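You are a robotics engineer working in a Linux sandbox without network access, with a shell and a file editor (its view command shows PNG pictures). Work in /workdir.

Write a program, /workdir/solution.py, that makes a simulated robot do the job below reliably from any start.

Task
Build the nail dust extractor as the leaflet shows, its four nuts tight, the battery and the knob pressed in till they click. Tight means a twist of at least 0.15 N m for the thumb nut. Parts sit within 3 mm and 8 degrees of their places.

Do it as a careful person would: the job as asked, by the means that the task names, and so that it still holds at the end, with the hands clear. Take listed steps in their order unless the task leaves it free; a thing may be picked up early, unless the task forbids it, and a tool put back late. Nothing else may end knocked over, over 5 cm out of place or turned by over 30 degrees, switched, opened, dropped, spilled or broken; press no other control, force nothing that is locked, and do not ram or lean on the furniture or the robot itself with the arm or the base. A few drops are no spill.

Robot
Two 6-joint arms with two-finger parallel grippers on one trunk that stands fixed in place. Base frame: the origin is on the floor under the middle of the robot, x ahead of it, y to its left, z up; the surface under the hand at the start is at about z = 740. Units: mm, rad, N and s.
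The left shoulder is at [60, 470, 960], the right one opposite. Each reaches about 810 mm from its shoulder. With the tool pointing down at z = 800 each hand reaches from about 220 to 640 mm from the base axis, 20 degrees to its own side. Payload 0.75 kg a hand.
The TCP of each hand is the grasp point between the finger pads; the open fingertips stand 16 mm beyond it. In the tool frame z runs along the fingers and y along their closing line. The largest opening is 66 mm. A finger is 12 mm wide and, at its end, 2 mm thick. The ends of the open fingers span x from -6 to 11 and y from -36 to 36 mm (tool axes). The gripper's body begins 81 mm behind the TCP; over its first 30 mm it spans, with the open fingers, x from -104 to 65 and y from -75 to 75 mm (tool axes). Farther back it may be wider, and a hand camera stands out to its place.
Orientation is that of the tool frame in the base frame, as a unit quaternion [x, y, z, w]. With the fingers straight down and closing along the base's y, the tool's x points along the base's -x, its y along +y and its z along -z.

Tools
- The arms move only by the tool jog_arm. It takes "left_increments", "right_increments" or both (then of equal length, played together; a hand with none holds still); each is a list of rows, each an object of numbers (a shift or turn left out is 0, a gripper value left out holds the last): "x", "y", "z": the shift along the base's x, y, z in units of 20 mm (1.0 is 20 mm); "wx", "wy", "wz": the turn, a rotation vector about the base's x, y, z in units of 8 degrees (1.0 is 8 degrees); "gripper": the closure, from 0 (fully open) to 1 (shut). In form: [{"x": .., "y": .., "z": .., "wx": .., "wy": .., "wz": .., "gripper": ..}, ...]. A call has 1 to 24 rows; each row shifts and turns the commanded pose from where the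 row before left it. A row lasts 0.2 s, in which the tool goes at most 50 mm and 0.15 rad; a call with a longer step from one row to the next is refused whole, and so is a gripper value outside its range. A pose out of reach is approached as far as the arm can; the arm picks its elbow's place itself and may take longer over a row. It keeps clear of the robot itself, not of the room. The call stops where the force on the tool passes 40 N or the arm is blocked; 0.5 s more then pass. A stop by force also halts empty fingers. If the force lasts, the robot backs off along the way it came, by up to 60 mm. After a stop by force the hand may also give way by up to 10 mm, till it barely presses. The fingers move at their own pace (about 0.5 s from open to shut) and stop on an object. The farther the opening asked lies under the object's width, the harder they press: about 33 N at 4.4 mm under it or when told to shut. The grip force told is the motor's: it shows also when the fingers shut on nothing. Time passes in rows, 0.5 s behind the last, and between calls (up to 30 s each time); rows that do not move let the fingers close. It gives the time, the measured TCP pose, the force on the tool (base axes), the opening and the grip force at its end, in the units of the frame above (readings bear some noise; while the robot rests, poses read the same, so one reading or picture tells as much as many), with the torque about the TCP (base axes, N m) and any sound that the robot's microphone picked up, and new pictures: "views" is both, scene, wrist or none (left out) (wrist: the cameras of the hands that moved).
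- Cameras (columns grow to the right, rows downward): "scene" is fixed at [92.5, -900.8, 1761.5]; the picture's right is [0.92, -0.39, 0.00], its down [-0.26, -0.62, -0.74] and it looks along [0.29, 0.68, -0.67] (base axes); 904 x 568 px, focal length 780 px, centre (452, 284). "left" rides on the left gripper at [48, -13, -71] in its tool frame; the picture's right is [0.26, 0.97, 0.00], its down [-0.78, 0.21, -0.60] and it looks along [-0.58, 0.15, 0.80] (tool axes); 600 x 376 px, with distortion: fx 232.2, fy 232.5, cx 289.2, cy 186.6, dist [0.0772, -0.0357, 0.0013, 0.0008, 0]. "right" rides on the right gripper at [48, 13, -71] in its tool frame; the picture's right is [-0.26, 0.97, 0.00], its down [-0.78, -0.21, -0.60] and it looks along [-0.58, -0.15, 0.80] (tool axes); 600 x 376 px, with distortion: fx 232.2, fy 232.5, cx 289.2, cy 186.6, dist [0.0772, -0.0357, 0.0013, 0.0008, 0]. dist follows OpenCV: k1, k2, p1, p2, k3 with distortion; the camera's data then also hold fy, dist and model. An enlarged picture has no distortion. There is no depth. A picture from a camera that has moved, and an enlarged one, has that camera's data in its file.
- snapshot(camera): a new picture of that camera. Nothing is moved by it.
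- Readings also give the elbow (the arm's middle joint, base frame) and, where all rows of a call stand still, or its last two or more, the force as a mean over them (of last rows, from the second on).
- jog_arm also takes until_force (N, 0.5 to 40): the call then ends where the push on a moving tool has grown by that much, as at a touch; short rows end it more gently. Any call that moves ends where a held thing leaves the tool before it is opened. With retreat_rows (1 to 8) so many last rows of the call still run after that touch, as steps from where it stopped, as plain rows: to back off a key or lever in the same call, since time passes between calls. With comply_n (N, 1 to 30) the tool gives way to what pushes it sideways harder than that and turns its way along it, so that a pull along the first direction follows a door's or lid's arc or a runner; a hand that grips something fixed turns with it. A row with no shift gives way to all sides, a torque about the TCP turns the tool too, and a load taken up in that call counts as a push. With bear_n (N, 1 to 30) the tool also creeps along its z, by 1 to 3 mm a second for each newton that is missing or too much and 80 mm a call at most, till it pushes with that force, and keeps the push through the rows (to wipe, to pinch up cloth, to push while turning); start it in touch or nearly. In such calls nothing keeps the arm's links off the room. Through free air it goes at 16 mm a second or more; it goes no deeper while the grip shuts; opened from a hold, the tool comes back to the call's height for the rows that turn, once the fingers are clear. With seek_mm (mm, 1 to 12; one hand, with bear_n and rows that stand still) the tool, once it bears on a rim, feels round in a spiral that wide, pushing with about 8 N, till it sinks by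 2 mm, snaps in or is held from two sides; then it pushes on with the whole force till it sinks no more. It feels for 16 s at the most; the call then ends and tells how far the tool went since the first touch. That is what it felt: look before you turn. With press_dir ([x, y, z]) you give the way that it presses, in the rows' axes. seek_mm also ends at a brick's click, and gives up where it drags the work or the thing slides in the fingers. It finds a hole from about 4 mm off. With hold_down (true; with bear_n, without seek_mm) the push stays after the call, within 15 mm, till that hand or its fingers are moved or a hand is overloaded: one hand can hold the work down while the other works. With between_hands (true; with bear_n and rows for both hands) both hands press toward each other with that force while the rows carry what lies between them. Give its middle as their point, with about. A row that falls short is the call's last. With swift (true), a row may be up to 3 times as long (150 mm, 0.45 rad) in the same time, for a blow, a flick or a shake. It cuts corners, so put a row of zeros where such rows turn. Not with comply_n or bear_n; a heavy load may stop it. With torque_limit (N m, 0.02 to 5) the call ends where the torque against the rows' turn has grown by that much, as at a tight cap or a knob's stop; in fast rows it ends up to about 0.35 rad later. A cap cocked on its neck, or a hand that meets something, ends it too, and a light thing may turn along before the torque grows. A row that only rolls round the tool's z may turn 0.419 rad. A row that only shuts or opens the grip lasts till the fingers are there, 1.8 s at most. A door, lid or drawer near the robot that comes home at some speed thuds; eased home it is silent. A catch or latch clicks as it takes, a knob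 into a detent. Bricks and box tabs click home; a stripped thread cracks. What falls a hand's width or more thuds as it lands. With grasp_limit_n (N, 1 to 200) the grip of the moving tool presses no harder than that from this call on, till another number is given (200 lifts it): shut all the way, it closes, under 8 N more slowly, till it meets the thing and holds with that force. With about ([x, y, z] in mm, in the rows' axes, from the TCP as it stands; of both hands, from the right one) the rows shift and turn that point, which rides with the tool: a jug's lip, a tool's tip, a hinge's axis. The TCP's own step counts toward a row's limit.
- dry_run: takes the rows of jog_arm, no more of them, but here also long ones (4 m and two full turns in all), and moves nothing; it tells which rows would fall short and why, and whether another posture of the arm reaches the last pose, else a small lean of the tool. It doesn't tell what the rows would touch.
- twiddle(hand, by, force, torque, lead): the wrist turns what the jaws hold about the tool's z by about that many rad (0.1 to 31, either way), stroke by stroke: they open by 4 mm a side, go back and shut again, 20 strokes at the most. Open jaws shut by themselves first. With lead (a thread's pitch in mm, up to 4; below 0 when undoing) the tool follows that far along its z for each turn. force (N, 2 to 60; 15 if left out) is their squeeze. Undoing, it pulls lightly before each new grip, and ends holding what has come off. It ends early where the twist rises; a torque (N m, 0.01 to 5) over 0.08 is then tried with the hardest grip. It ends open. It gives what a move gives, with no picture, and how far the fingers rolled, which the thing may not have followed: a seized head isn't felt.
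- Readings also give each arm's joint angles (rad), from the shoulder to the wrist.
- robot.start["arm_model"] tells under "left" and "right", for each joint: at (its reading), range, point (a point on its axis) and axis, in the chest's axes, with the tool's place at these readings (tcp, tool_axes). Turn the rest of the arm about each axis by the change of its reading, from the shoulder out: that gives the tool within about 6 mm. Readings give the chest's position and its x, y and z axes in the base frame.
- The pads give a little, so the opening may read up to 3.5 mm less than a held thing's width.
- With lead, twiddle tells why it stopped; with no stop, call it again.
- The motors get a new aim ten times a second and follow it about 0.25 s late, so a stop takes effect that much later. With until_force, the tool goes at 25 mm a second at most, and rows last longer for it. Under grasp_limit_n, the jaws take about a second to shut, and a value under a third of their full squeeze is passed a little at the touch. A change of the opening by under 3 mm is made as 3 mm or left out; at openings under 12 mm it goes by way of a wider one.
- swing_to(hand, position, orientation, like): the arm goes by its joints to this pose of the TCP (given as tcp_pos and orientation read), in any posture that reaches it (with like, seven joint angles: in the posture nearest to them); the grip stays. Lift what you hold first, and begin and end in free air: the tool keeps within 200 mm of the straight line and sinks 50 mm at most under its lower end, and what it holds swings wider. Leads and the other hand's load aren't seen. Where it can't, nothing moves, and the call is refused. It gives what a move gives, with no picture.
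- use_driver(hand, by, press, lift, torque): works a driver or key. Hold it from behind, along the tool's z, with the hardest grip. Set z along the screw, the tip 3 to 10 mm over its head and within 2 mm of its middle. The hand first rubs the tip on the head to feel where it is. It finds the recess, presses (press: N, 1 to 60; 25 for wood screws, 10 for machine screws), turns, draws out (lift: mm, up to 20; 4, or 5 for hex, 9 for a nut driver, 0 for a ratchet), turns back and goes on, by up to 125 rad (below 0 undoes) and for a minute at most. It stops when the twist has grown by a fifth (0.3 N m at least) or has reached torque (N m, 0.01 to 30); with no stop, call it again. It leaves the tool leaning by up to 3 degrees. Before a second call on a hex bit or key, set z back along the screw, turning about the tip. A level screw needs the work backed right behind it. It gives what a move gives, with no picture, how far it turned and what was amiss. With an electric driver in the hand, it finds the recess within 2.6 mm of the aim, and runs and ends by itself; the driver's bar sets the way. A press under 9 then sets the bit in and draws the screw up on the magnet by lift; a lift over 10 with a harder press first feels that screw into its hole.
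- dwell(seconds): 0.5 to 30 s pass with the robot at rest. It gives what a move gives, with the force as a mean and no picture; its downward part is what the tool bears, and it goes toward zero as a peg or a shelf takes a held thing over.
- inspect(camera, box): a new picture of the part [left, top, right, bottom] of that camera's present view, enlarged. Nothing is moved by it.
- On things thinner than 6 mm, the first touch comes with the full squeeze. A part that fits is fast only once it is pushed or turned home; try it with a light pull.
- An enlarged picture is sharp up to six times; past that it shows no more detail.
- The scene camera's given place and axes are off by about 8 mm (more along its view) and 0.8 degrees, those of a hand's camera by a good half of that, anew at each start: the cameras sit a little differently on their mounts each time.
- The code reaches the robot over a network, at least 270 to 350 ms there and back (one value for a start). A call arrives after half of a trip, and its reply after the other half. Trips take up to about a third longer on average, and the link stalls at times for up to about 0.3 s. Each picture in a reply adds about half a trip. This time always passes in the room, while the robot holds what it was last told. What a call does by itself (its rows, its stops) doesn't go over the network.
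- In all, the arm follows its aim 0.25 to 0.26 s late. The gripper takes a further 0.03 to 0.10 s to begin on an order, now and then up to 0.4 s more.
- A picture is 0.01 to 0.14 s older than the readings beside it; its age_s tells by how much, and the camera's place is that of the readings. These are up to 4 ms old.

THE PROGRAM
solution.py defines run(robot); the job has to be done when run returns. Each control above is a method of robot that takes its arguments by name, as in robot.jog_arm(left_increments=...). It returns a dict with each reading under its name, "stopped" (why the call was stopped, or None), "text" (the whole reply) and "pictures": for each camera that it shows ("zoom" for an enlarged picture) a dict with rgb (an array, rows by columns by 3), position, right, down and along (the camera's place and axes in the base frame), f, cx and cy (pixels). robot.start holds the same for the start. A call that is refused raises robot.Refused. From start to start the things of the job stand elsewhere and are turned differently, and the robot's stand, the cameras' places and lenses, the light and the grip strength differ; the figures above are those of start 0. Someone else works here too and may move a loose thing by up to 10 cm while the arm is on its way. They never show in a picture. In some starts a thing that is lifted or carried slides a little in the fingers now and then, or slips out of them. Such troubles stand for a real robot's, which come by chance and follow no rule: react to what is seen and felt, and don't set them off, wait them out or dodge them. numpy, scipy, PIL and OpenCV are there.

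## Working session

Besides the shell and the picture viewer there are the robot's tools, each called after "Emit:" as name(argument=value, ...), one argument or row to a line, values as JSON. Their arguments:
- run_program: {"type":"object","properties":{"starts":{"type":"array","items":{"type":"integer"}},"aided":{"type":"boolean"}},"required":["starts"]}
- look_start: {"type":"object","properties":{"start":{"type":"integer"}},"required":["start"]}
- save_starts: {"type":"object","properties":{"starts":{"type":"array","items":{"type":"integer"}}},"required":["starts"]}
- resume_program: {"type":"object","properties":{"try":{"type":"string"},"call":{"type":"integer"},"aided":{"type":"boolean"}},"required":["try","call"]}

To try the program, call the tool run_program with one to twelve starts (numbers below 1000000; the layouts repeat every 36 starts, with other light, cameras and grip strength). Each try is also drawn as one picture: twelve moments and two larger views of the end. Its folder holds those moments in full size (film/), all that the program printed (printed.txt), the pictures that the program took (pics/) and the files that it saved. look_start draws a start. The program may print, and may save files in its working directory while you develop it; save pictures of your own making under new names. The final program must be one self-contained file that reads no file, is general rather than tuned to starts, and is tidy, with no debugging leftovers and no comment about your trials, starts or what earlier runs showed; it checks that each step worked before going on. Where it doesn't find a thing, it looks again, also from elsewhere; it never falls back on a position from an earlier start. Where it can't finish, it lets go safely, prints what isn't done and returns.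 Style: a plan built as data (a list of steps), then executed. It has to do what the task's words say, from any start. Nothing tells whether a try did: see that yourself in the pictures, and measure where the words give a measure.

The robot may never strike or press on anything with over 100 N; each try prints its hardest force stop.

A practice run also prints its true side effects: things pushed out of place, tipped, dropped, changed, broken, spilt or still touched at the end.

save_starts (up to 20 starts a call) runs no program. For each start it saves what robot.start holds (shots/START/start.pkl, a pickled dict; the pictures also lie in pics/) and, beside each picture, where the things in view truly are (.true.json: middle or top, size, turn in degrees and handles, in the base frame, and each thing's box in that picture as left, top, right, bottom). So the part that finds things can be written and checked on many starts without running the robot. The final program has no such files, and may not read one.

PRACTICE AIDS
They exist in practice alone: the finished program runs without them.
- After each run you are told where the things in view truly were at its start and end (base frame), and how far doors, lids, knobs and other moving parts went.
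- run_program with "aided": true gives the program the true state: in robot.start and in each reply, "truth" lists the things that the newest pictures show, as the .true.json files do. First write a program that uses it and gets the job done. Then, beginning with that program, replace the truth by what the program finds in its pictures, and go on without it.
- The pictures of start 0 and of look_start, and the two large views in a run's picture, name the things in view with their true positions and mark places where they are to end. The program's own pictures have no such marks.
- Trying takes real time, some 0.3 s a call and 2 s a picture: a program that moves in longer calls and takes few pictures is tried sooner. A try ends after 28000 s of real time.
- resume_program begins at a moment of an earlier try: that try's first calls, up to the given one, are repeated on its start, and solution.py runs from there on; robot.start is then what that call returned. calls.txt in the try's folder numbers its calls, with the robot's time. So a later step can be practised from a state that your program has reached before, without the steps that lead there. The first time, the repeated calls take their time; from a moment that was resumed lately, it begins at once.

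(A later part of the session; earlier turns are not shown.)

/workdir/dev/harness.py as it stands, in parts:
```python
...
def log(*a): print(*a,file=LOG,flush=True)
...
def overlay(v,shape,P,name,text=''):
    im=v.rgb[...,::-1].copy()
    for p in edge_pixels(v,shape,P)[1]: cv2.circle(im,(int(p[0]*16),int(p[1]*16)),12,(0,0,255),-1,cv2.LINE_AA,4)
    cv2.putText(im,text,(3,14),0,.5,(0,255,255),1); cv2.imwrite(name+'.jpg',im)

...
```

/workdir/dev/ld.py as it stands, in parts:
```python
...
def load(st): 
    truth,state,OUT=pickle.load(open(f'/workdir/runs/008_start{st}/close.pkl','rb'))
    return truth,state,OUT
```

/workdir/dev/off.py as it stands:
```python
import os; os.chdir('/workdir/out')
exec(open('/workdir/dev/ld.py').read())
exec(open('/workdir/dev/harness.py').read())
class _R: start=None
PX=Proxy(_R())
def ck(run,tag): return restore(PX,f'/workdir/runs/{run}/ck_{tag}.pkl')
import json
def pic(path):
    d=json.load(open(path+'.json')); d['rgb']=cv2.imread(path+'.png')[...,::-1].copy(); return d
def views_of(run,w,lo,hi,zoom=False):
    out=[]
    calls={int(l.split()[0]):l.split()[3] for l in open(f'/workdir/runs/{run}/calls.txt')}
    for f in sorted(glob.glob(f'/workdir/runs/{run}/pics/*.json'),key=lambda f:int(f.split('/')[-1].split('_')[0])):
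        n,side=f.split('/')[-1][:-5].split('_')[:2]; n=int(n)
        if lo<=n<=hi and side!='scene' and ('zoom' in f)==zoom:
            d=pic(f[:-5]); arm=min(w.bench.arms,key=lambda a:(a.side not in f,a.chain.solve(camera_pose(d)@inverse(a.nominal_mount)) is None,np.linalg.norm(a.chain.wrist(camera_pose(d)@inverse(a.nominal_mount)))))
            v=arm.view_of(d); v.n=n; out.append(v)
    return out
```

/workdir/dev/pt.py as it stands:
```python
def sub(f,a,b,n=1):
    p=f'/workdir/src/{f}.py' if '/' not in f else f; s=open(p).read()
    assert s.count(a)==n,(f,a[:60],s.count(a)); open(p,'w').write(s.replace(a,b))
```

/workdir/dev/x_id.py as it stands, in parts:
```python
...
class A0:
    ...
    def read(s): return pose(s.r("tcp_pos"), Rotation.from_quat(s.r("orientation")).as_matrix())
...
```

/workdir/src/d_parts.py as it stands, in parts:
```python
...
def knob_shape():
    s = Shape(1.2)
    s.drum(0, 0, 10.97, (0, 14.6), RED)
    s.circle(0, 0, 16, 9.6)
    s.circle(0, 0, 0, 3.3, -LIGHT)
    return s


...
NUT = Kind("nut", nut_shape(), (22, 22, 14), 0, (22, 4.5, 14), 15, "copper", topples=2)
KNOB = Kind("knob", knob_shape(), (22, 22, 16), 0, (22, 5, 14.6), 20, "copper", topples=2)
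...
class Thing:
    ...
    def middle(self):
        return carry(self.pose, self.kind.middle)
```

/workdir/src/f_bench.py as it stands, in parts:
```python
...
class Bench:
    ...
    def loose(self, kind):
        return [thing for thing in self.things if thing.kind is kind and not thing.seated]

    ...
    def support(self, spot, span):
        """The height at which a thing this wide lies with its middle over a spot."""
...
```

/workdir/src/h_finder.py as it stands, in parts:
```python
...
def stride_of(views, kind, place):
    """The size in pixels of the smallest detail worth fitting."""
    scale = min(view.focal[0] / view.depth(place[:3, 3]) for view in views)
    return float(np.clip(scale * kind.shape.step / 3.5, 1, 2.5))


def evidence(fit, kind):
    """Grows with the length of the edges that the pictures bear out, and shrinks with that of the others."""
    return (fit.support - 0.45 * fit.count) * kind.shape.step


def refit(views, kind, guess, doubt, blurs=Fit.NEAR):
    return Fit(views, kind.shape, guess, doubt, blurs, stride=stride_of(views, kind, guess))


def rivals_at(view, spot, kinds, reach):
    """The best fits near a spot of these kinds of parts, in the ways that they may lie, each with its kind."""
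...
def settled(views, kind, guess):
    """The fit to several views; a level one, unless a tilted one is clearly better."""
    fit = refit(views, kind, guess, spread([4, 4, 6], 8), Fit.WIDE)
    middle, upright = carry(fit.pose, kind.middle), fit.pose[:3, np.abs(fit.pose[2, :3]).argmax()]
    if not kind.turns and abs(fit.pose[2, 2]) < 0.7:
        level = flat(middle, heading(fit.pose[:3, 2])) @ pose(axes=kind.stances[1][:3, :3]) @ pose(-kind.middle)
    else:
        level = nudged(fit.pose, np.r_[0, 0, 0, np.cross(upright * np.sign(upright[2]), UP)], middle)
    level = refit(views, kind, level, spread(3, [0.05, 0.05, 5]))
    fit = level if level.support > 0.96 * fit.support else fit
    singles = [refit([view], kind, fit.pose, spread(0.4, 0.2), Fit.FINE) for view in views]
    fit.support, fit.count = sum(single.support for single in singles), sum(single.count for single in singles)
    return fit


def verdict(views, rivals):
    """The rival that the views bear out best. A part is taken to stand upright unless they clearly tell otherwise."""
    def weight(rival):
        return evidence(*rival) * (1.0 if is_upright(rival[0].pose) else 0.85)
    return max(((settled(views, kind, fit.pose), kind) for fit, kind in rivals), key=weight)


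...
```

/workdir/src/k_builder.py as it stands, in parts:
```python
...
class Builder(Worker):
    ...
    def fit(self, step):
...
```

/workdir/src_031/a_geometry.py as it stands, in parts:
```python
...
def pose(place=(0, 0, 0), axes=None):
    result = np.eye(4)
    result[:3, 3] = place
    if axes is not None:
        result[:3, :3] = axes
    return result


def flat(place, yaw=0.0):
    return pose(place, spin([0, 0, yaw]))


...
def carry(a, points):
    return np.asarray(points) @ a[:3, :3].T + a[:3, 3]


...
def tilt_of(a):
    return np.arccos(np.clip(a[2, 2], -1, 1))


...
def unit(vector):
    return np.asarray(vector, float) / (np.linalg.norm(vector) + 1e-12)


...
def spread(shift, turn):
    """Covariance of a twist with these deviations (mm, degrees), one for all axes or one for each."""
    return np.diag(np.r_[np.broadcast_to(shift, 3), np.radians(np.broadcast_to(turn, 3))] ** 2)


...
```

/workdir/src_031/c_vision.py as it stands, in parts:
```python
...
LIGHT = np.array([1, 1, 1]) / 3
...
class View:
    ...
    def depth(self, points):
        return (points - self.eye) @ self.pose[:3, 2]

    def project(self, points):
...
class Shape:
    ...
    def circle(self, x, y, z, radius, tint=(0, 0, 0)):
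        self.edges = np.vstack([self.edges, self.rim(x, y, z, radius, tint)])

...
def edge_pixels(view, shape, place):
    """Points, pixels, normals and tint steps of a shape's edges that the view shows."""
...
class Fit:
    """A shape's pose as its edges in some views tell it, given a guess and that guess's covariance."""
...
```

```bash
cd /workdir && grep -n ' EX' runs/031_start17/log.txt | head -30 | cut -c1-200; ls runs/031_start17/pics | grep zoom | grep png | tr '\n' ' '; cat dev/mont.py
```

```text
1: EX 149 [ 398.8 -467.9  752. ] ['wrist rest'] ('wrist rest', array([ 398.4, -465. ,  745. ]), 'tilt 4')
2: EX 153 [ 549.1 -331.6  752. ] ['cassette'] ('cassette', array([ 554.5, -336.3,  749.7]), 'tilt 0')
3: EX 157 [ 591.3 -409.9  752. ] ['cassette'] ('cassette', array([ 608.7, -422.3,  747. ]), 'tilt 10')
4: EX 162 [513.7 366.4 752. ] ['fan', 'battery'] ('fan', array([509.5, 359.8, 747.5]), 'tilt 0')
5: EX 167 [ 456.  -337.4  752. ] ['battery'] ('battery', array([ 452.5, -336.6,  748.8]), 'tilt 0')
6: EX 171 [ 516.  -219.6  754. ] ['grille'] ('grille', array([ 510.5, -220.1,  758. ]), 'tilt 0')
7: EX 176 [543.  212.4 754. ] ['frame'] ('frame', array([546.1, 210.3, 747.6]), 'tilt 0')
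8: EX 182 [ 635.  -102.4  752. ] ['nut', 'knob'] ('nut', array([ 637.4, -102.8,  740.5]), 'tilt 0')
9: EX 186 [ 630.8 -182.1  752. ] ['nut', 'knob'] ('knob', array([ 635.3, -183.5,  753.4]), 'tilt 178')
10: EX 190 [ 283.8 -219.5  752. ] ['nut'] ('nut', array([ 284.2, -219.9,  740.2]), 'tilt 0')
11: EX 194 [ 289.2 -139.   752. ] ['nut'] ('nut', array([ 289.3, -138.4,  740.2]), 'tilt 0')
12: EX 198 [296.6 -59.8 752. ] ['nut'] ('nut', array([297.6, -60.7, 740. ]), 'tilt 0')
13: EX 204 [430.9 220.3 752. ] ['damper'] ('damper', array([430.7, 219.4, 748.4]), 'tilt 0')
14: EX 208 [360.1 403.6 752. ] ['damper'] ('damper', array([360.4, 402.4, 748.3]), 'tilt 0')
15: EX 212 [436.  508.6 752. ] ['damper'] ('damper', array([437.7, 511.5, 740.1]), 'tilt 0')
16: EX 216 [306.6 157.2 752. ] ['damper'] ('damper', array([312. , 157.6, 748. ]), 'tilt 93')
17: EX 221 [528.2 472.  752. ] ['spacer'] ('spacer', array([531.7, 474.4, 740.4]), 'tilt 0')
18: EX 225 [387.8 212.  752. ] ['spacer'] ('spacer', array([387.6, 211.6, 748.6]), 'tilt 0')
19: EX 229 [286.2 440.7 752. ] ['spacer'] ('spacer', array([286.2, 443.7, 740.1]), 'tilt 0')
20: EX 233 [294.2 285.3 752. ] ['spacer'] ('spacer', array([293.8, 287. , 740.3]), 'tilt 0')
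171: EX 360 [286.    9.7 748.7] ['damper'] None
189: EX 378 [368.1 114.1 824. ] ['damper'] None
235: EX 507 [468.6  73.2 764. ] ['damper'] ('damper', array([465.5,  88.2, 746.4]), 'tilt 3')
264: EX 511 [366.2  70.8 764. ] ['damper'] ('damper', array([360.5,  89.2, 746.1]), 'tilt 0')
282: EX 637 [358.9  82.2 803. ] ['damper'] None
540: EX 1458 [467.6 -23.4 833. ] ['damper'] None
010_zoom.png 013_zoom.png 017_zoom.png 021_zoom.png 024_zoom.png 030_zoom.png 034_zoom.png 037_zoom.png 041_zoom.png 048_zoom.png 052_zoom.png 056_zoom.png 059_zoom.png 063_zoom.png 067_zoom.png 070_zoom.png 075_zoom.png 079_zoom.png 1078_zoom.png 1080_zoom.png 1183_zoom.png 1286_zoom.png 1288_zoom.png 1290_zoom.png 1404_zoom.png 1406_zoom.png 1531_zoom.png 1533_zoom.png 1535_zoom.png 1637_zoom.png 1639_zoom.png 1641_zoom.png 1770_zoom.png 1772_zoom.png 180_zoom.png 182_zoom.png 185_zoom.png 187_zoom.png 1888_zoom.png 1890_zoom.png 189_zoom.png 1910_zoom.png 1919_zoom.png 191_zoom.png 1921_zoom.png 1934_zoom.png 1938_zoom.png 195_zoom.png 1972_zoom.png 197_zoom.png 1982_zoom.png 1986_zoom.png 2000_zoom.png 2019_zoom.png 201_zoom.png 2023_zoom.png 203_zoom.png 205_zoom.png 208_zoom.png 212_zoom.png 214_zoom.png 218_zoom.png 221_zoom.png 223_zoom.png 225_zoom.png 227_zoom.png 229_zoom.png 231_zoom.png 234_zoom.png 236_zoom.png 238_zoom.png 242_zoom.png 245_zoom.png 247_zoom.png 249_zoom.png 251_zoom.png 253_zoom.png 255_zoom.png 258_zoom.png 261_zoom.png 263_zoom.png 265_zoom.png 267_zoom.png 269_zoom.png 272_zoom.png 274_zoom.png 276_zoom.png 279_zoom.png 289_zoom.png 291_zoom.png 308_zoom.png 312_zoom.png 316_zoom.png 325_zoom.png 329_zoom.png 347_zoom.png 351_zoom.png 355_zoom.png 365_zoom.png 368_zoom.png 382_zoom.png 386_zoom.png 390_zoom.png 409_zoom.png 428_zoom.png 560_zoom.png 562_zoom.png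 564_zoom.png 566_zoom.png 697_zoom.png 699_zoom.png 701_zoom.png 832_zoom.png 834_zoom.png 968_zoom.png import sys,cv2,numpy as np
# mont.py out cols scale files...
out,cols,sc=sys.argv[1],int(sys.argv[2]),float(sys.argv[3])
ims=[]
for f in sys.argv[4:]:
    im=cv2.imread(f); im=cv2.resize(im,None,fx=sc,fy=sc,interpolation=cv2.INTER_AREA if sc<1 else cv2.INTER_CUBIC)
    cv2.putText(im,f.split('/')[-1][:-4],(3,14),0,.5,(0,255,255),1); ims.append(im)
h=max(i.shape[0] for i in ims); w=max(i.shape[1] for i in ims)
rows=(len(ims)+cols-1)//cols
M=np.zeros((rows*h,cols*w,3),np.uint8)
for k,i in enumerate(ims): M[k//cols*h:k//cols*h+i.shape[0],k%cols*w:k%cols*w+i.shape[1]]=i
cv2.imwrite(out,M)
```

```bash
cd /workdir/runs/031_start17/pics && python ../../../dev/mont.py /workdir/out/m.png 3 0.6 214_zoom.png 218_zoom.png 221_zoom.png 223_zoom.png 225_zoom.png 227_zoom.png
```

```text
(no output)
```

View /workdir/out/m.png

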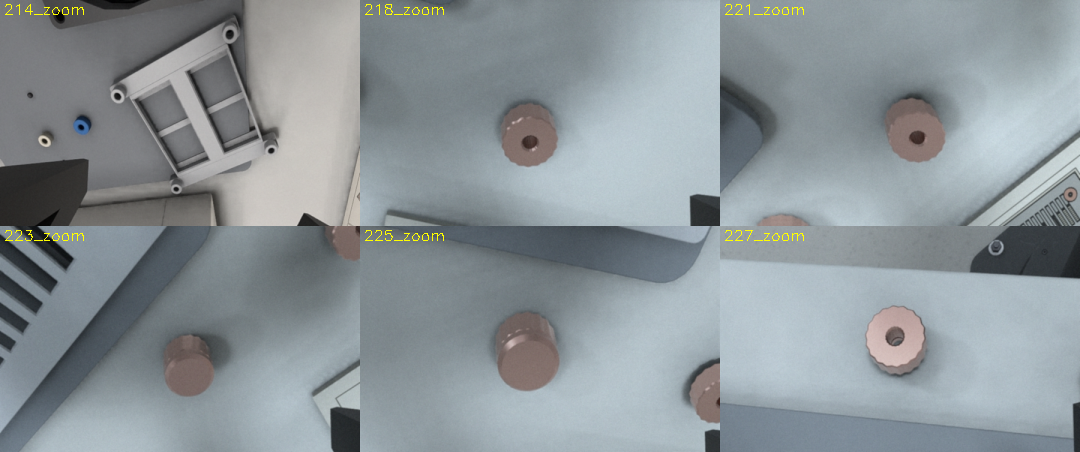

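```bash
cd /workdir && cat > dev/v2.py <<'E'
exec(open('/workdir/dev/off.py').read())
run=sys.argv[1]; w=ck(run,'00'); a,b=int(sys.argv[2]),int(sys.argv[3]); spot=np.array(eval(sys.argv[4]),float); kinds=eval(sys.argv[5])
V=[v for v in views_of(run,w,a,b,True)]; V=[V[0],V[-1]]
R=rivals_at(V[0],spot,kinds,10+.45*max(k.radius for k in kinds)); fs=[]
for i,(f,k) in enumerate(R):
    s=settled(V,k,f.pose)
    print(k.name,'tilt %.0f'%np.degrees(tilt_of(f.pose)),'q %.2f'%f.quality,f.count,'ev %.1f'%evidence(f,k),carry(f.pose,k.middle),'| tilt %.0f'%np.degrees(tilt_of(s.pose)),'q %.2f'%s.quality,s.count,'ev %.1f'%evidence(s,k),carry(s.pose,k.middle))
    for j,v in enumerate(V): overlay(v,k.shape,s.pose,f'o{i}_{j}',k.name); fs.append(f'o{i}_{j}.jpg')
f,k=verdict(V,R); print('->',k.name,'tilt %.0f'%np.degrees(tilt_of(f.pose)))
os.system('python ../dev/mont.py m.png 4 0.6 '+' '.join(fs[:12]))
E
python dev/v2.py 031_start17 223 225 "[630.8,-182.1,752]" "[NUT,KNOB]"
```

```text
knob tilt 1 q 0.63 131 ev 32.5 [ 634.8 -183.   750.3] | tilt 5 q 0.45 262 ev 3.3 [ 635.6 -183.7  747.9]
knob tilt 2 q 0.63 131 ev 32.4 [ 634.8 -183.   750.1] | tilt 5 q 0.45 262 ev 2.4 [ 635.6 -183.7  748. ]
knob tilt 1 q 0.63 131 ev 32.3 [ 635.  -183.2  749.8] | tilt 5 q 0.45 262 ev 3.2 [ 635.6 -183.7  747.9]
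knob tilt 2 q 0.63 131 ev 32.0 [ 634.8 -183.   750.2] | tilt 5 q 0.45 262 ev 1.3 [ 635.6 -183.8  747.9]
knob tilt 180 q 0.63 112 ev 27.6 [ 634.9 -183.   748.3] | tilt 177 q 0.57 225 ev 35.6 [ 635.  -183.6  745.4]
knob tilt 180 q 0.63 112 ev 27.6 [ 634.8 -183.   748.5] | tilt 177 q 0.57 225 ev 35.8 [ 635.  -183.6  745.4]
knob tilt 100 q 0.56 117 ev 18.1 [ 634.6 -183.1  750.4] | tilt 100 q 0.38 238 ev -18.5 [ 635.5 -183.4  749.1]
nut tilt 0 q 0.53 144 ev 16.5 [ 633.8 -182.3  751.5] | tilt 4 q 0.47 288 ev 11.4 [ 635.2 -183.6  746.8]
-> knob tilt 177
```

View /workdir/out/m.png

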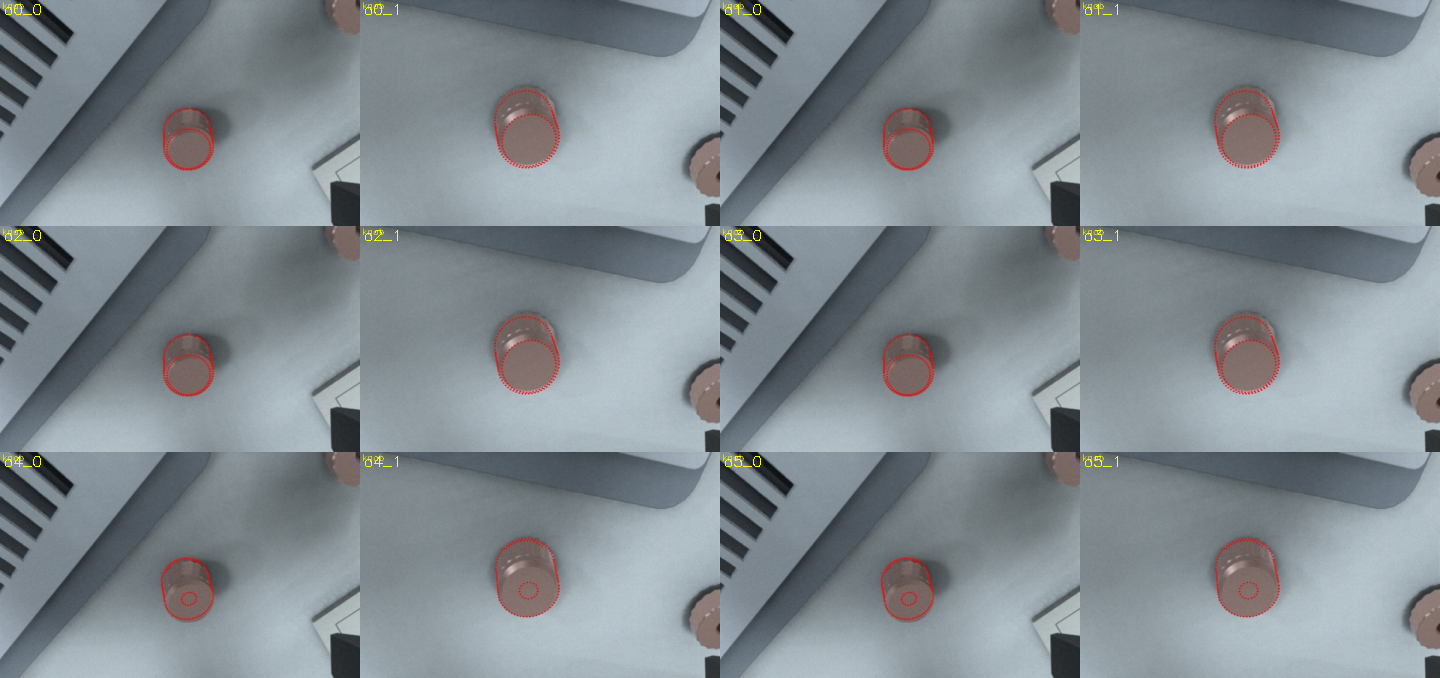

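```bash
cd /workdir && grep -l -i knob shots/*/pics/*.true.json runs/0*/*.json 2>/dev/null | head -3; cat > dev/k4.py <<'E'
exec(open('/workdir/dev/off.py').read())
import re
def pairs(kind,runs=None):
    """two survey close-ups for each surveyed thing of this kind"""
    for f in runs or sorted(glob.glob('/workdir/runs/031_start*/ck_00.pkl')):
        run=f.split('/')[-2]; n=pickle.load(open(f,'rb'))[0]; w=ck(run,'00'); V=views_of(run,w,120,n+60,True)
        for t in w.bench.loose(kind):
            vs=[v for v in V if np.abs(v.project(t.middle)/[v.width,v.height]-.5).max()<.2 and v.focal[0]/v.depth(t.middle)>1.0]
            if len(vs)>=2: yield run,t,vs[:2],w
if __name__=='__main__':
  fs=[]
  for run,t,vs,w in pairs(KNOB):
    for j,v in enumerate(vs):
        c=v.project(t.middle).astype(int); r=int(20*v.focal[0]/v.depth(t.middle)); im=v.rgb[max(0,c[1]-r):c[1]+r,max(0,c[0]-r):c[0]+r,::-1]
        cv2.imwrite(f'{run[9:]}_{j}.jpg',cv2.resize(im,(240,240),interpolation=cv2.INTER_CUBIC)); fs.append(f'{run[9:]}_{j}.jpg')
    print(run,t.pose[:3,3],w.bench.support(t.middle,0),[round(np.degrees(np.arccos(unit(v.eye-t.middle)[2]))) for v in vs])
  os.system('python ../dev/mont.py m.png 6 1 '+' '.join(fs))
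E
python dev/k4.py
```

```text
031_start10 [ 283.5 -236.1  739.4] 740.0 [20, 24]
031_start11 [ 326.3 -213.8  739.3] 740.0 [39, 21]
031_start12 [ 633.1 -292.7  747.5] 740.0 [21, 21]
031_start13 [ 609.4 -319.1  742.1] 740.0 [24, 14]
031_start14 [ 384.7 -281.7  748.1] 748.0 [22, 20]
031_start17 [ 635.3 -183.5  753.4] 740.0 [33, 30]
031_start2 [ 343.2 -388.7  740. ] 740.0 [23, 21]
031_start26 [ 325.3 -310.3  739.3] 740.0 [22, 22]
031_start4 [ 398.1 -454.6  737.8] 740.0 [19, 23]
031_start6 [ 582.3 -425.7  747.8] 740.0 [30, 20]
031_start8 [ 362.1 -113.8  748.4] 748.0 [27, 27]
```

View /workdir/out/m.png

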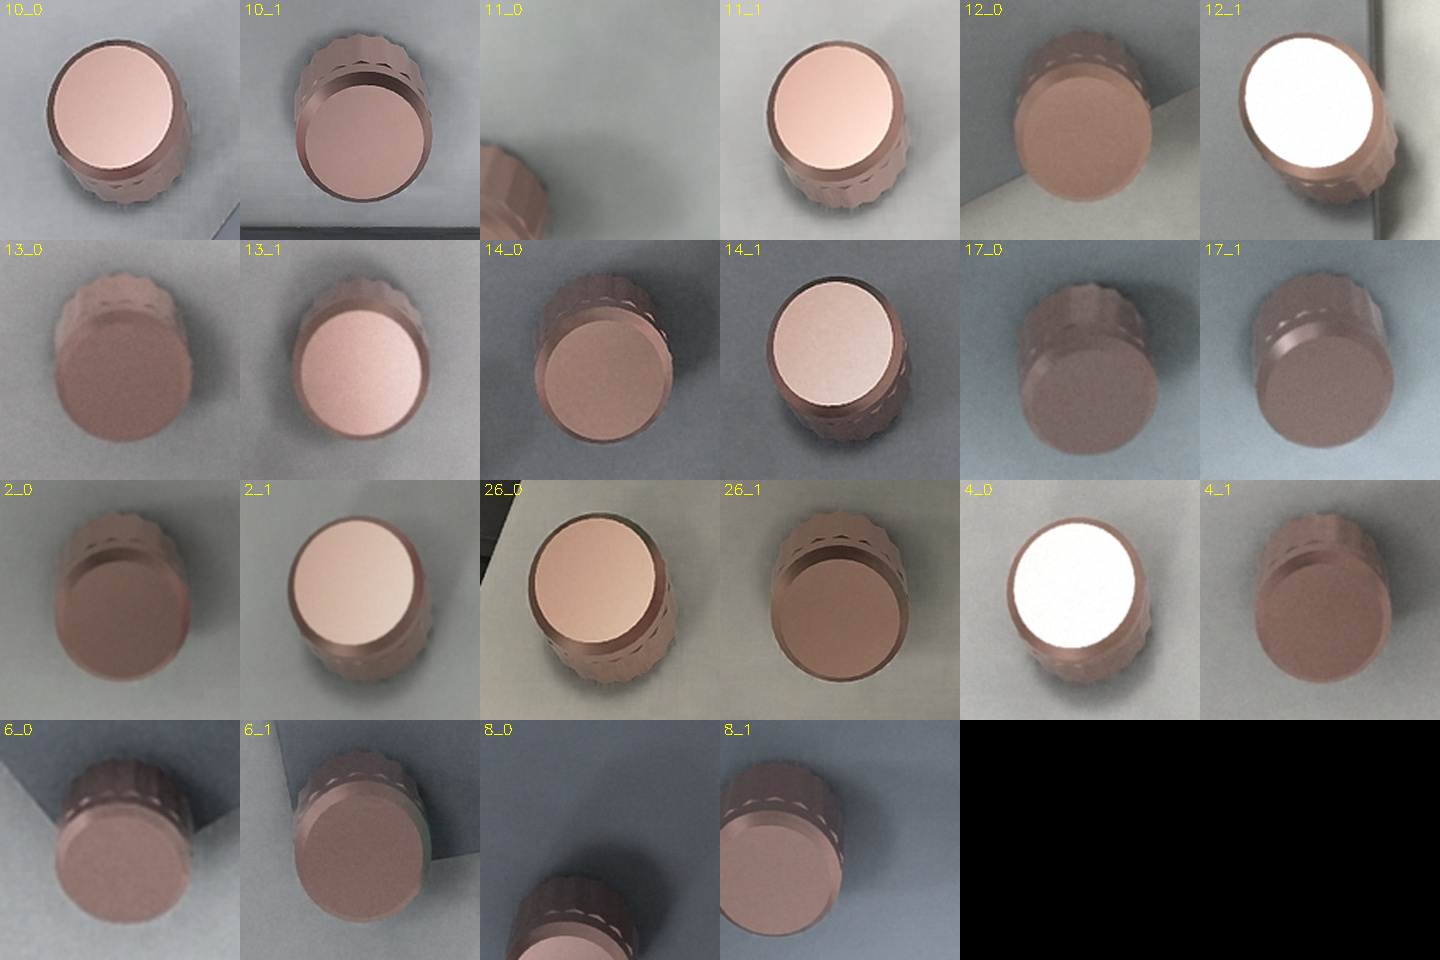

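```bash
cd /workdir && cat > dev/q1.py <<'E'
import re,glob,sys,collections,numpy as np
Q=collections.defaultdict(list)
for f in sorted(glob.glob(f'/workdir/runs/{sys.argv[1]}_start*/log.txt')):
    kind=None; pend=[]
    for l in open(f):
        if l.startswith(' TAKE'): kind=re.match(r' TAKE ([a-z ]+) \[',l)[1]; pend=[]; first=True; continue
        m=re.match(r'   fit ([a-z ]+) q(\S+)',l)
        if m: pend.append(float(m[2]))
        elif l.startswith('   gap') and pend: Q[kind,'place'].append(max(pend)); pend=[]
        elif l.startswith('   load'): Q[kind,'load'].append(float(l.split()[1][1:]))
        elif l.startswith('   sighted'): Q[kind,'seat'].append(float(l.split()[1][1:]))
        elif l.startswith('   housing'): Q[kind,'housing'].append(float(l.split()[1][1:]))
for k in sorted(Q): print(k,len(Q[k]),np.sort(Q[k])[:4],np.median(Q[k]))
E
python dev/q1.py 031
cat > dev/k5.py <<'E'
exec(open('/workdir/dev/k4.py').read().split("if __name__")[0])
for kind in (KNOB,NUT):
  for run,t,vs,w in pairs(kind):
    up=flat(t.middle-kind.middle); row=[]
    for k in (KNOB,NUT):
      for st in (k.stances[0],k.stances[2]):
        s=settled(vs,k,pose(t.middle*[1,1,0]+[0,0,t.middle[2]-k.middle[2]])@st); row.append('%s%3.0f q%.2f e%4.0f'%(k.name[0],np.degrees(tilt_of(s.pose)),s.quality,evidence(s,k)))
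    print(kind.name,run[9:],' | '.join(row))
E
python dev/k5.py
```

```text
('battery', 'housing') 52 [0.39 0.56 0.59 0.59] 0.77
('battery', 'load') 80 [0.72 0.73 0.74 0.74] 0.79
('battery', 'place') 20 [0.52 0.73 0.78 0.79] 0.875
('battery', 'seat') 9 [0.68 0.69 0.71 0.72] 0.76
('cassette', 'housing') 37 [0.65 0.67 0.68 0.68] 0.78
('cassette', 'load') 79 [0.65 0.72 0.75 0.76] 0.86
('cassette', 'place') 31 [0.76 0.77 0.78 0.79] 0.86
('cassette', 'seat') 20 [0.67 0.72 0.73 0.73] 0.795
('damper', 'housing') 46 [0.5  0.55 0.55 0.57] 0.66
('damper', 'load') 133 [0.7  0.7  0.71 0.71] 0.82
('damper', 'place') 46 [0.81 0.85 0.88 0.89] 0.92
('damper', 'seat') 43 [0.66 0.71 0.72 0.74] 0.86
('fan', 'housing') 11 [0.42 0.46 0.55 0.6 ] 0.63
('fan', 'load') 30 [0.78 0.78 0.81 0.81] 0.9
('fan', 'place') 10 [0.9  0.91 0.92 0.92] 0.925
('fan', 'seat') 10 [0.79 0.84 0.89 0.9 ] 0.91
('frame', 'housing') 10 [0.64 0.64 0.68 0.69] 0.72
('frame', 'load') 30 [0.56 0.57 0.61 0.62] 0.765
('frame', 'place') 10 [0.79 0.85 0.85 0.86] 0.88
('frame', 'seat') 10 [0.84 0.85 0.86 0.87] 0.875
('grille', 'housing') 10 [0.   0.   0.   0.29] 0.505
('grille', 'load') 30 [0.7  0.72 0.73 0.73] 0.8
('grille', 'place') 10 [0.88 0.89 0.9  0.91] 0.92
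('grille', 'seat') 10 [0.87 0.88 0.88 0.88] 0.895
('knob', 'housing') 20 [0.59 0.6  0.62 0.63] 0.64
('knob', 'load') 38 [0.65 0.65 0.68 0.68] 0.74
('knob', 'place') 10 [0.68 0.68 0.71 0.74] 0.74
('knob', 'seat') 9 [0.65 0.65 0.66 0.69] 0.77
('nut', 'housing') 43 [0.53 0.53 0.55 0.55] 0.68
('nut', 'load') 123 [0.64 0.69 0.69 0.7 ] 0.77
('nut', 'place') 47 [0.66 0.67 0.67 0.68] 0.72
('nut', 'seat') 377 [0.56 0.61 0.61 0.61] 0.71
('spacer', 'housing') 49 [0.57 0.57 0.57 0.59] 0.69
('spacer', 'load') 137 [0.45 0.47 0.48 0.49] 0.7
('spacer', 'place') 45 [0.67 0.73 0.77 0.78] 0.82
('spacer', 'seat') 40 [0.78 0.78 0.78 0.79] 0.86
('wrist rest', 'housing') 12 [0.   0.   0.   0.47] 0.5349999999999999
('wrist rest', 'load') 32 [0.66 0.68 0.69 0.71] 0.81
('wrist rest', 'place') 15 [0.88 0.88 0.89 0.89] 0.9
('wrist rest', 'seat') 10 [0.8  0.86 0.89 0.89] 0.895
knob 10 k  0 q0.84 e 128 | k180 q0.68 e  60 | n  0 q0.51 e  22 | n180 q0.45 e   4
knob 11 k  0 q0.43 e  -5 | k180 q0.32 e -32 | n  4 q0.30 e -51 | n165 q0.23 e -58
knob 12 k  0 q0.71 e  85 | k180 q0.64 e  49 | n  4 q0.49 e  15 | n180 q0.43 e  -2
knob 13 k  0 q0.68 e  76 | k180 q0.63 e  47 | n  7 q0.47 e  11 | n173 q0.46 e   5
knob 14 k  0 q0.83 e 123 | k180 q0.68 e  60 | n  3 q0.51 e  24 | n168 q0.47 e   7
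knob 17 k  5 q0.45 e   3 | k177 q0.57 e  35 | n  4 q0.47 e  10 | n175 q0.42 e  -6
knob 2 k  0 q0.72 e  89 | k180 q0.64 e  50 | n  0 q0.49 e  15 | n169 q0.42 e  -5
knob 26 k  0 q0.81 e 118 | k180 q0.65 e  51 | n  6 q0.51 e  23 | n166 q0.47 e   9
knob 4 k  0 q0.72 e  88 | k180 q0.64 e  50 | n  7 q0.53 e  30 | n169 q0.46 e   4
knob 6 k  0 q0.67 e  72 | k180 q0.63 e  48 | n  6 q0.54 e  35 | n180 q0.41 e -10
knob 8 k  0 q0.33 e -34 | k180 q0.07 e -95 | n 11 q0.19 e -89 | n180 q0.21 e -65
nut 10 k 11 q0.50 e  18 | k174 q0.64 e  51 | n  0 q0.81 e 131 | n180 q0.70 e  73
nut 10 k 10 q0.52 e  24 | k172 q0.62 e  44 | n  0 q0.82 e 133 | n180 q0.67 e  65
nut 10 k 11 q0.44 e   1 | k170 q0.62 e  45 | n  0 q0.78 e 118 | n180 q0.70 e  73
nut 10 k 11 q0.30 e -44 | k170 q0.42 e  -6 | n  0 q0.39 e -18 | n180 q0.35 e -24
nut 11 k 10 q0.27 e -54 | k174 q0.38 e -15 | n  2 q0.39 e -18 | n180 q0.34 e -29
nut 11 k 11 q0.48 e  11 | k171 q0.59 e  38 | n  3 q0.75 e 110 | n180 q0.68 e  66
nut 11 k 10 q0.46 e   6 | k176 q0.62 e  43 | n  2 q0.73 e 100 | n180 q0.63 e  52
nut 12 k  0 q0.41 e -10 | k180 q0.49 e  13 | n  0 q0.70 e  91 | n180 q0.70 e  75
nut 12 k  9 q0.48 e  13 | k175 q0.62 e  46 | n  0 q0.78 e 119 | n180 q0.70 e  72
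nut 12 k 12 q0.44 e  -1 | k171 q0.61 e  44 | n  3 q0.74 e 106 | n173 q0.64 e  56
nut 12 k 11 q0.44 e   0 | k172 q0.61 e  44 | n  0 q0.78 e 119 | n174 q0.66 e  63
nut 13 k 10 q0.38 e -19 | k180 q0.44 e   1 | n  0 q0.60 e  54 | n180 q0.51 e  18
nut 13 k 12 q0.28 e -51 | k166 q0.33 e -28 | n  0 q0.26 e -64 | n180 q0.24 e -58
nut 13 k 10 q0.42 e  -6 | k168 q0.39 e -12 | n  0 q0.43 e  -3 | n172 q0.45 e   4
nut 13 k 10 q0.47 e   9 | k180 q0.63 e  46 | n  0 q0.76 e 113 | n180 q0.64 e  56
nut 14 k  5 q0.41 e -10 | k176 q0.46 e   4 | n  4 q0.68 e  84 | n180 q0.60 e  44
nut 14 k 11 q0.40 e -13 | k180 q0.56 e  30 | n  0 q0.72 e  97 | n180 q0.67 e  65
nut 14 k  9 q0.44 e  -2 | k180 q0.60 e  40 | n  0 q0.76 e 112 | n180 q0.68 e  67
nut 14 k  4 q0.51 e  23 | k175 q0.68 e  60 | n  0 q0.81 e 130 | n180 q0.63 e  54
nut 17 k  0 q0.41 e -11 | k180 q0.53 e  24 | n  0 q0.69 e  88 | n180 q0.70 e  74
nut 17 k  9 q0.44 e  -2 | k174 q0.67 e  56 | n  0 q0.79 e 123 | n180 q0.68 e  68
nut 17 k 10 q0.41 e -10 | k180 q0.60 e  40 | n  0 q0.76 e 112 | n180 q0.67 e  63
nut 17 k 10 q0.26 e -58 | k173 q0.37 e -17 | n  0 q0.37 e -24 | n180 q0.34 e -29
nut 2 k 11 q0.48 e  11 | k180 q0.62 e  44 | n  0 q0.78 e 120 | n180 q0.69 e  69
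nut 2 k 11 q0.47 e   8 | k180 q0.59 e  38 | n  0 q0.77 e 114 | n180 q0.67 e  65
nut 2 k 11 q0.46 e   5 | k180 q0.61 e  43 | n  0 q0.77 e 117 | n180 q0.68 e  69
nut 2 k 12 q0.48 e  11 | k180 q0.62 e  44 | n  0 q0.76 e 112 | n180 q0.64 e  56
nut 26 k  0 q0.42 e  -5 | k180 q0.60 e  40 | n  0 q0.78 e 117 | n180 q0.71 e  74
nut 26 k 11 q0.26 e -58 | k172 q0.37 e -16 | n  0 q0.38 e -23 | n180 q0.35 e -25
nut 26 k 10 q0.49 e  15 | k177 q0.62 e  44 | n  0 q0.76 e 111 | n180 q0.66 e  61
nut 26 k  9 q0.44 e   0 | k180 q0.58 e  34 | n  0 q0.74 e 106 | n180 q0.63 e  51
nut 4 k  9 q0.45 e   2 | k180 q0.49 e  15 | n  0 q0.74 e 105 | n180 q0.70 e  75
nut 4 k  0 q0.45 e   2 | k180 q0.48 e  12 | n  0 q0.71 e  93 | n180 q0.72 e  79
nut 4 k 12 q0.45 e   1 | k170 q0.61 e  42 | n  3 q0.77 e 115 | n180 q0.66 e  61
nut 4 k 10 q0.46 e   7 | k173 q0.60 e  40 | n  0 q0.78 e 119 | n180 q0.63 e  52
nut 6 k 10 q0.30 e -45 | k174 q0.40 e -10 | n  0 q0.37 e -24 | n180 q0.36 e -22
nut 6 k 11 q0.43 e  -4 | k180 q0.59 e  36 | n  0 q0.68 e  85 | n180 q0.59 e  42
nut 6 k 11 q0.45 e   2 | k180 q0.57 e  32 | n  0 q0.73 e 103 | n180 q0.64 e  55
nut 6 k  9 q0.48 e  11 | k180 q0.62 e  44 | n  0 q0.83 e 138 | n180 q0.71 e  76
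nut 8 k 10 q0.50 e  17 | k177 q0.68 e  59 | n  0 q0.78 e 119 | n180 q0.68 e  67
nut 8 k 10 q0.33 e -37 | k173 q0.40 e -10 | n  0 q0.46 e   6 | n173 q0.40 e -12
```

```bash
cd /workdir && python - <<'E'
exec(open('/workdir/dev/pt.py').read())
sub('d_parts','''    s.circle(0, 0, 16, 9.6)
    s.circle(0, 0, 0, 3.3, -LIGHT)
''','''    s.circle(0, 0, 16, 9.6)
    for radius in (3.25, 3.3, 3.35):  # the bore is what tells its underside, so it counts threefold
        s.circle(0, 0, 0, radius, -LIGHT)
''')
sub('h_finder','spread(0.4, 0.2), Fit.FINE) for view in views]','spread(0.8, 0.4)) for view in views]')
sub('/workdir/dev/k4.py',"np.abs(v.project(t.middle)/[v.width,v.height]-.5).max()<.2","np.abs(v.project(t.middle)/[v.width,v.height]-.5).max()<.12")
E
python dev/k5.py | awk '$1=="knob" || NR%3==0'; python dev/v2.py 031_start17 223 225 "[630.8,-182.1,752]" "[NUT,KNOB]"
```

```text
knob 10 k  0 q0.85 e 130 | k180 q0.51 e  23 | n  0 q0.53 e  30 | n180 q0.47 e  10
knob 11 k  0 q0.85 e 132 | k180 q0.51 e  22 | n  0 q0.50 e  21 | n180 q0.43 e  -3
knob 12 k  0 q0.71 e  85 | k180 q0.48 e  13 | n  4 q0.51 e  22 | n180 q0.39 e -13
knob 13 k  0 q0.68 e  77 | k180 q0.47 e  10 | n  7 q0.48 e  15 | n173 q0.45 e   4
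knob 14 k  0 q0.83 e 125 | k180 q0.51 e  24 | n  3 q0.54 e  35 | n168 q0.47 e   8
knob 17 k  5 q0.48 e  12 | k173 q0.44 e  -2 | n  4 q0.49 e  17 | n175 q0.48 e  11
knob 2 k  0 q0.72 e  90 | k180 q0.48 e  13 | n  0 q0.50 e  21 | n169 q0.43 e  -3
knob 26 k  0 q0.82 e 120 | k180 q0.49 e  15 | n  6 q0.50 e  19 | n166 q0.47 e   9
knob 4 k  0 q0.72 e  89 | k180 q0.49 e  14 | n  7 q0.53 e  29 | n169 q0.45 e   3
knob 6 k  0 q0.73 e  93 | k180 q0.48 e  12 | n  4 q0.52 e  26 | n180 q0.47 e   9
nut 10 k 10 q0.52 e  25 | k175 q0.67 e  77 | n  0 q0.82 e 133 | n180 q0.68 e  67
nut 11 k 11 q0.48 e  12 | k175 q0.65 e  68 | n  3 q0.76 e 113 | n180 q0.69 e  70
nut 12 k  9 q0.48 e  13 | k180 q0.66 e  70 | n  0 q0.78 e 118 | n180 q0.70 e  73
nut 13 k 12 q0.28 e -51 | k180 q0.33 e -35 | n  0 q0.29 e -55 | n180 q0.24 e -57
nut 14 k 11 q0.41 e -11 | k180 q0.62 e  58 | n  0 q0.72 e  97 | n180 q0.67 e  64
nut 17 k  0 q0.41 e -11 | k180 q0.54 e  36 | n  0 q0.69 e  88 | n180 q0.70 e  75
nut 2 k 11 q0.48 e  12 | k180 q0.68 e  77 | n  0 q0.78 e 120 | n180 q0.69 e  70
nut 2 k 12 q0.48 e  11 | k180 q0.67 e  74 | n  0 q0.76 e 113 | n180 q0.64 e  57
nut 26 k  9 q0.45 e   4 | k180 q0.62 e  57 | n  0 q0.75 e 109 | n180 q0.65 e  58
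nut 4 k 10 q0.47 e  10 | k174 q0.66 e  72 | n  0 q0.78 e 120 | n180 q0.63 e  53
nut 6 k 11 q0.46 e   5 | k180 q0.63 e  60 | n  0 q0.73 e 103 | n180 q0.65 e  57
nut 8 k 10 q0.33 e -36 | k169 q0.37 e -23 | n  0 q0.47 e   9 | n173 q0.40 e -11
knob tilt 1 q 0.63 131 ev 32.5 [ 634.8 -183.   750.3] | tilt 5 q 0.48 262 ev 12.1 [ 635.6 -183.7  747.9]
knob tilt 2 q 0.63 131 ev 32.4 [ 634.8 -183.   750.1] | tilt 5 q 0.48 262 ev 11.7 [ 635.6 -183.7  748. ]
knob tilt 1 q 0.63 131 ev 32.3 [ 635.  -183.2  749.8] | tilt 5 q 0.48 262 ev 12.3 [ 635.6 -183.7  747.9]
knob tilt 2 q 0.63 131 ev 32.0 [ 634.8 -183.   750.2] | tilt 5 q 0.48 262 ev 11.0 [ 635.6 -183.8  747.9]
nut tilt 0 q 0.53 144 ev 16.5 [ 633.8 -182.3  751.5] | tilt 4 q 0.49 288 ev 17.1 [ 635.2 -183.6  746.8]
nut tilt 0 q 0.53 144 ev 16.3 [ 633.5 -182.1  751.9] | tilt 4 q 0.49 288 ev 17.9 [ 635.2 -183.6  746.8]
nut tilt 98 q 0.53 116 ev 13.6 [ 633.2 -181.9  752.7] | tilt 107 q 0.39 233 ev -14.9 [ 633.9 -183.   750.7]
nut tilt 98 q 0.53 116 ev 13.6 [ 633.2 -181.9  752.7] | tilt 107 q 0.39 233 ev -14.6 [ 634.  -183.   750.7]
-> nut tilt 4
```

```bash
cd /workdir && cat > dev/k6.py <<'E'
exec(open('/workdir/dev/k4.py').read().split("if __name__")[0])
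ims=[]
for run,t,vs,w in pairs(KNOB,['/workdir/runs/031_start17/ck_00.pkl','/workdir/runs/031_start6/ck_00.pkl']):
    P=settled(vs,KNOB,flat(t.middle-KNOB.middle)).pose
    for v in vs:
        f=refit([v],KNOB,flat(P[:3,3]),spread([1.5,1.5,3],.1),Fit.WIDE); print(f.quality,f.pose[:3,3],v.eye-t.middle,stride_of([v],KNOB,P))
        c=v.project(t.middle); r=20*v.focal[0]/v.depth(t.middle); k=200/r
        im=cv2.warpAffine(v.rgb[...,::-1],np.array([[k,0,200-k*c[0]],[0,k,200-k*c[1]]]),(400,400),flags=cv2.INTER_CUBIC)
        for p in (edge_pixels(v,KNOB.shape,f.pose)[1]-c)*k+200: cv2.circle(im,(int(p[0]*16),int(p[1]*16)),16,(0,0,255),-1,cv2.LINE_AA,4)
        ims.append(im)
cv2.imwrite('m.png',np.hstack(ims))
E
python dev/k6.py
```

```text
0.5955092887225524 [ 635.4 -183.4  741.3] [-83.4  61.2 161.1] 1.211415225850942
0.6273028111059645 [ 634.2 -183.9  740.3] [-89.3 -33.6 162.4] 1.5153767088590284
0.6269395454670996 [ 582.2 -425.7  748.2] [-60.5   3.4 167.3] 1.4145652069375032
0.7849375011944498 [ 582.3 -425.4  747.4] [ -6.9 -86.1 159.5] 1.4227438378658526
```

View /workdir/out/m.png

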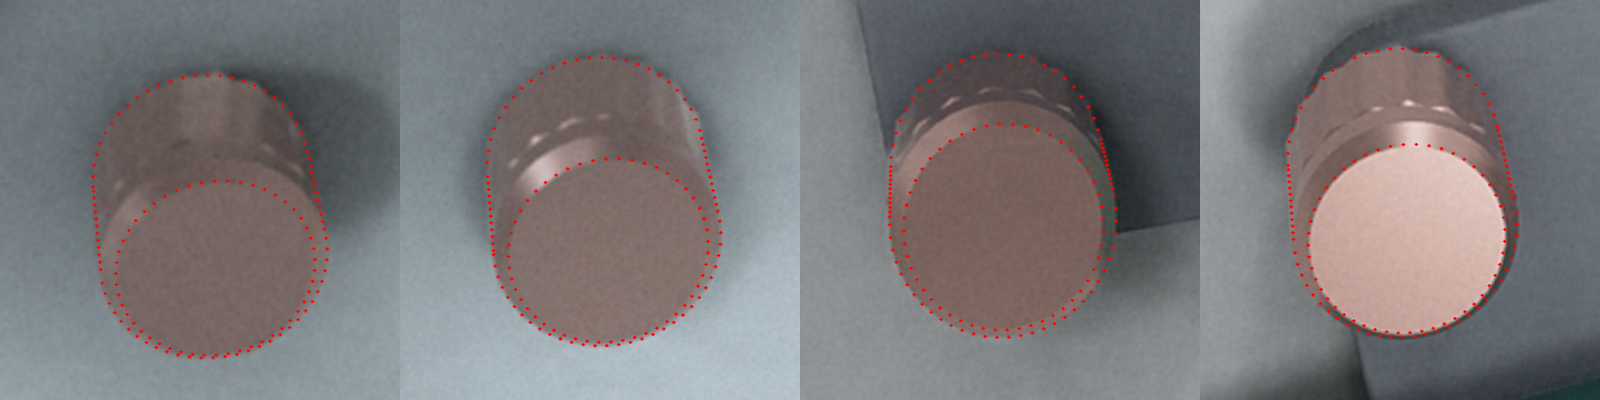

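```bash
cd /workdir && python - <<'E'
exec(open('/workdir/dev/pt.py').read())
sub('h_finder','''    fit = level if level.support > 0.96 * fit.support else fit
    singles = [refit([view], kind, fit.pose, spread(0.8, 0.4)) for view in views]
    fit.support, fit.count = sum(single.support for single in singles), sum(single.count for single in singles)
    return fit
''','''    for joint in fit, level:
        singles = [refit([view], kind, joint.pose, spread(1, 0.2)) for view in views]
        joint.support, joint.count = sum(single.support for single in singles), sum(single.count for single in singles)
    return level if level.support > 0.96 * fit.support else fit
''')
E
python dev/k5.py | awk '$1=="knob" || NR%3==0'; python dev/v2.py 031_start17 223 225 "[630.8,-182.1,752]" "[NUT,KNOB]"; grep -n ' EX' runs/031_start13/log.txt | head -8 | cut -c1-200; ls runs/031_start13/pics | grep zoom | grep png | sort -n | sed -n '18,36p' | tr '\n' ' '
```

```text
knob 10 k  0 q0.85 e 130 | k180 q0.51 e  23 | n  0 q0.53 e  32 | n180 q0.48 e  10
knob 11 k  0 q0.85 e 131 | k180 q0.51 e  22 | n  0 q0.51 e  25 | n170 q0.45 e   3
knob 12 k  0 q0.71 e  85 | k180 q0.48 e  13 | n  0 q0.51 e  24 | n169 q0.43 e  -3
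knob 13 k  0 q0.68 e  77 | k180 q0.47 e  11 | n  0 q0.50 e  22 | n180 q0.44 e  -1
knob 14 k  0 q0.83 e 124 | k180 q0.51 e  24 | n  0 q0.55 e  37 | n168 q0.47 e   7
knob 17 k  0 q0.63 e  59 | k180 q0.47 e   9 | n  0 q0.49 e  17 | n180 q0.48 e  12
knob 2 k  0 q0.72 e  90 | k180 q0.48 e  13 | n  0 q0.51 e  24 | n180 q0.42 e  -6
knob 26 k  0 q0.81 e 119 | k180 q0.49 e  16 | n  0 q0.51 e  23 | n166 q0.47 e   9
knob 4 k  0 q0.72 e  89 | k180 q0.49 e  15 | n  7 q0.53 e  29 | n169 q0.45 e   4
knob 6 k  0 q0.73 e  91 | k180 q0.48 e  12 | n  0 q0.51 e  24 | n180 q0.47 e   9
nut 10 k 10 q0.52 e  25 | k175 q0.67 e  77 | n  0 q0.82 e 133 | n180 q0.68 e  68
nut 11 k 11 q0.48 e  11 | k180 q0.65 e  68 | n  0 q0.79 e 124 | n180 q0.69 e  71
nut 12 k  9 q0.48 e  13 | k180 q0.66 e  70 | n  0 q0.78 e 119 | n180 q0.70 e  73
nut 13 k 12 q0.29 e -50 | k180 q0.34 e -33 | n 14 q0.31 e -47 | n180 q0.24 e -57
nut 14 k 11 q0.41 e -11 | k180 q0.62 e  58 | n  0 q0.72 e  97 | n180 q0.67 e  65
nut 17 k  0 q0.41 e -11 | k180 q0.55 e  37 | n  0 q0.69 e  88 | n180 q0.70 e  75
nut 2 k 11 q0.48 e  11 | k180 q0.68 e  77 | n  0 q0.78 e 120 | n180 q0.69 e  70
nut 2 k 12 q0.48 e  11 | k180 q0.66 e  73 | n  0 q0.76 e 113 | n180 q0.64 e  58
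nut 26 k  9 q0.46 e   6 | k180 q0.62 e  57 | n  0 q0.76 e 110 | n180 q0.66 e  62
nut 4 k 10 q0.47 e  10 | k174 q0.66 e  72 | n  0 q0.78 e 119 | n180 q0.63 e  54
nut 6 k 11 q0.46 e   6 | k180 q0.62 e  58 | n  0 q0.73 e 103 | n180 q0.65 e  58
nut 8 k 10 q0.33 e -36 | k169 q0.38 e -20 | n  0 q0.51 e  23 | n173 q0.41 e -10
knob tilt 1 q 0.63 131 ev 32.5 [ 634.8 -183.   750.3] | tilt 0 q 0.62 262 ev 58.7 [ 634.7 -183.7  747.5]
knob tilt 2 q 0.63 131 ev 32.4 [ 634.8 -183.   750.1] | tilt 0 q 0.62 262 ev 58.8 [ 634.9 -183.6  747.3]
knob tilt 1 q 0.63 131 ev 32.3 [ 635.  -183.2  749.8] | tilt 0 q 0.63 262 ev 59.0 [ 634.8 -183.7  747.3]
knob tilt 2 q 0.63 131 ev 32.0 [ 634.8 -183.   750.2] | tilt 0 q 0.63 262 ev 59.1 [ 634.9 -183.6  747.2]
nut tilt 0 q 0.53 144 ev 16.5 [ 633.8 -182.3  751.5] | tilt 0 q 0.49 288 ev 16.8 [ 635.  -183.6  747.1]
nut tilt 0 q 0.53 144 ev 16.3 [ 633.5 -182.1  751.9] | tilt 0 q 0.49 288 ev 16.6 [ 635.  -183.6  747. ]
nut tilt 98 q 0.53 116 ev 13.6 [ 633.2 -181.9  752.7] | tilt 107 q 0.39 233 ev -14.6 [ 633.9 -183.   750.7]
nut tilt 98 q 0.53 116 ev 13.6 [ 633.2 -181.9  752.7] | tilt 107 q 0.39 233 ev -14.5 [ 634.  -183.   750.7]
-> knob tilt 0
1: EX 144 [ 307.6 -137.2  752. ] ['wrist rest'] ('wrist rest', array([ 309.7, -136.4,  747.8]), 'tilt 0')
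2: EX 148 [ 484.8 -236.3  752. ] ['cassette'] ('cassette', array([ 487.9, -242.9,  746.4]), 'tilt 17')
3: EX 152 [ 595.8 -218.1  752. ] ['cassette'] ('cassette', array([ 618.8, -224.4,  747.8]), 'tilt 7')
4: EX 158 [527.8 571.4 752. ] ['fan', 'battery'] ('fan', array([528.7, 565.2, 749. ]), 'tilt 0')
5: EX 163 [ 218.1 -248.3  752. ] ['battery'] None
6: EX 167 [ 430.9 -151.1  752. ] ['battery'] ('battery', array([ 421.3, -138.8,  782.7]), 'tilt 160')
7: EX 171 [548.4 -29.5 754. ] ['grille'] ('grille', array([549.2, -24.8, 758.8]), 'tilt 0')
8: EX 176 [485.4 402.5 754. ] ['frame'] ('frame', array([486.7, 401.6, 747.3]), 'tilt 0')
080_zoom.png 173_zoom.png 176_zoom.png 178_zoom.png 180_zoom.png 182_zoom.png 185_zoom.png 189_zoom.png 192_zoom.png 195_zoom.png 197_zoom.png 200_zoom.png 202_zoom.png 204_zoom.png 207_zoom.png 210_zoom.png 213_zoom.png 217_zoom.png 220_zoom.png 
```

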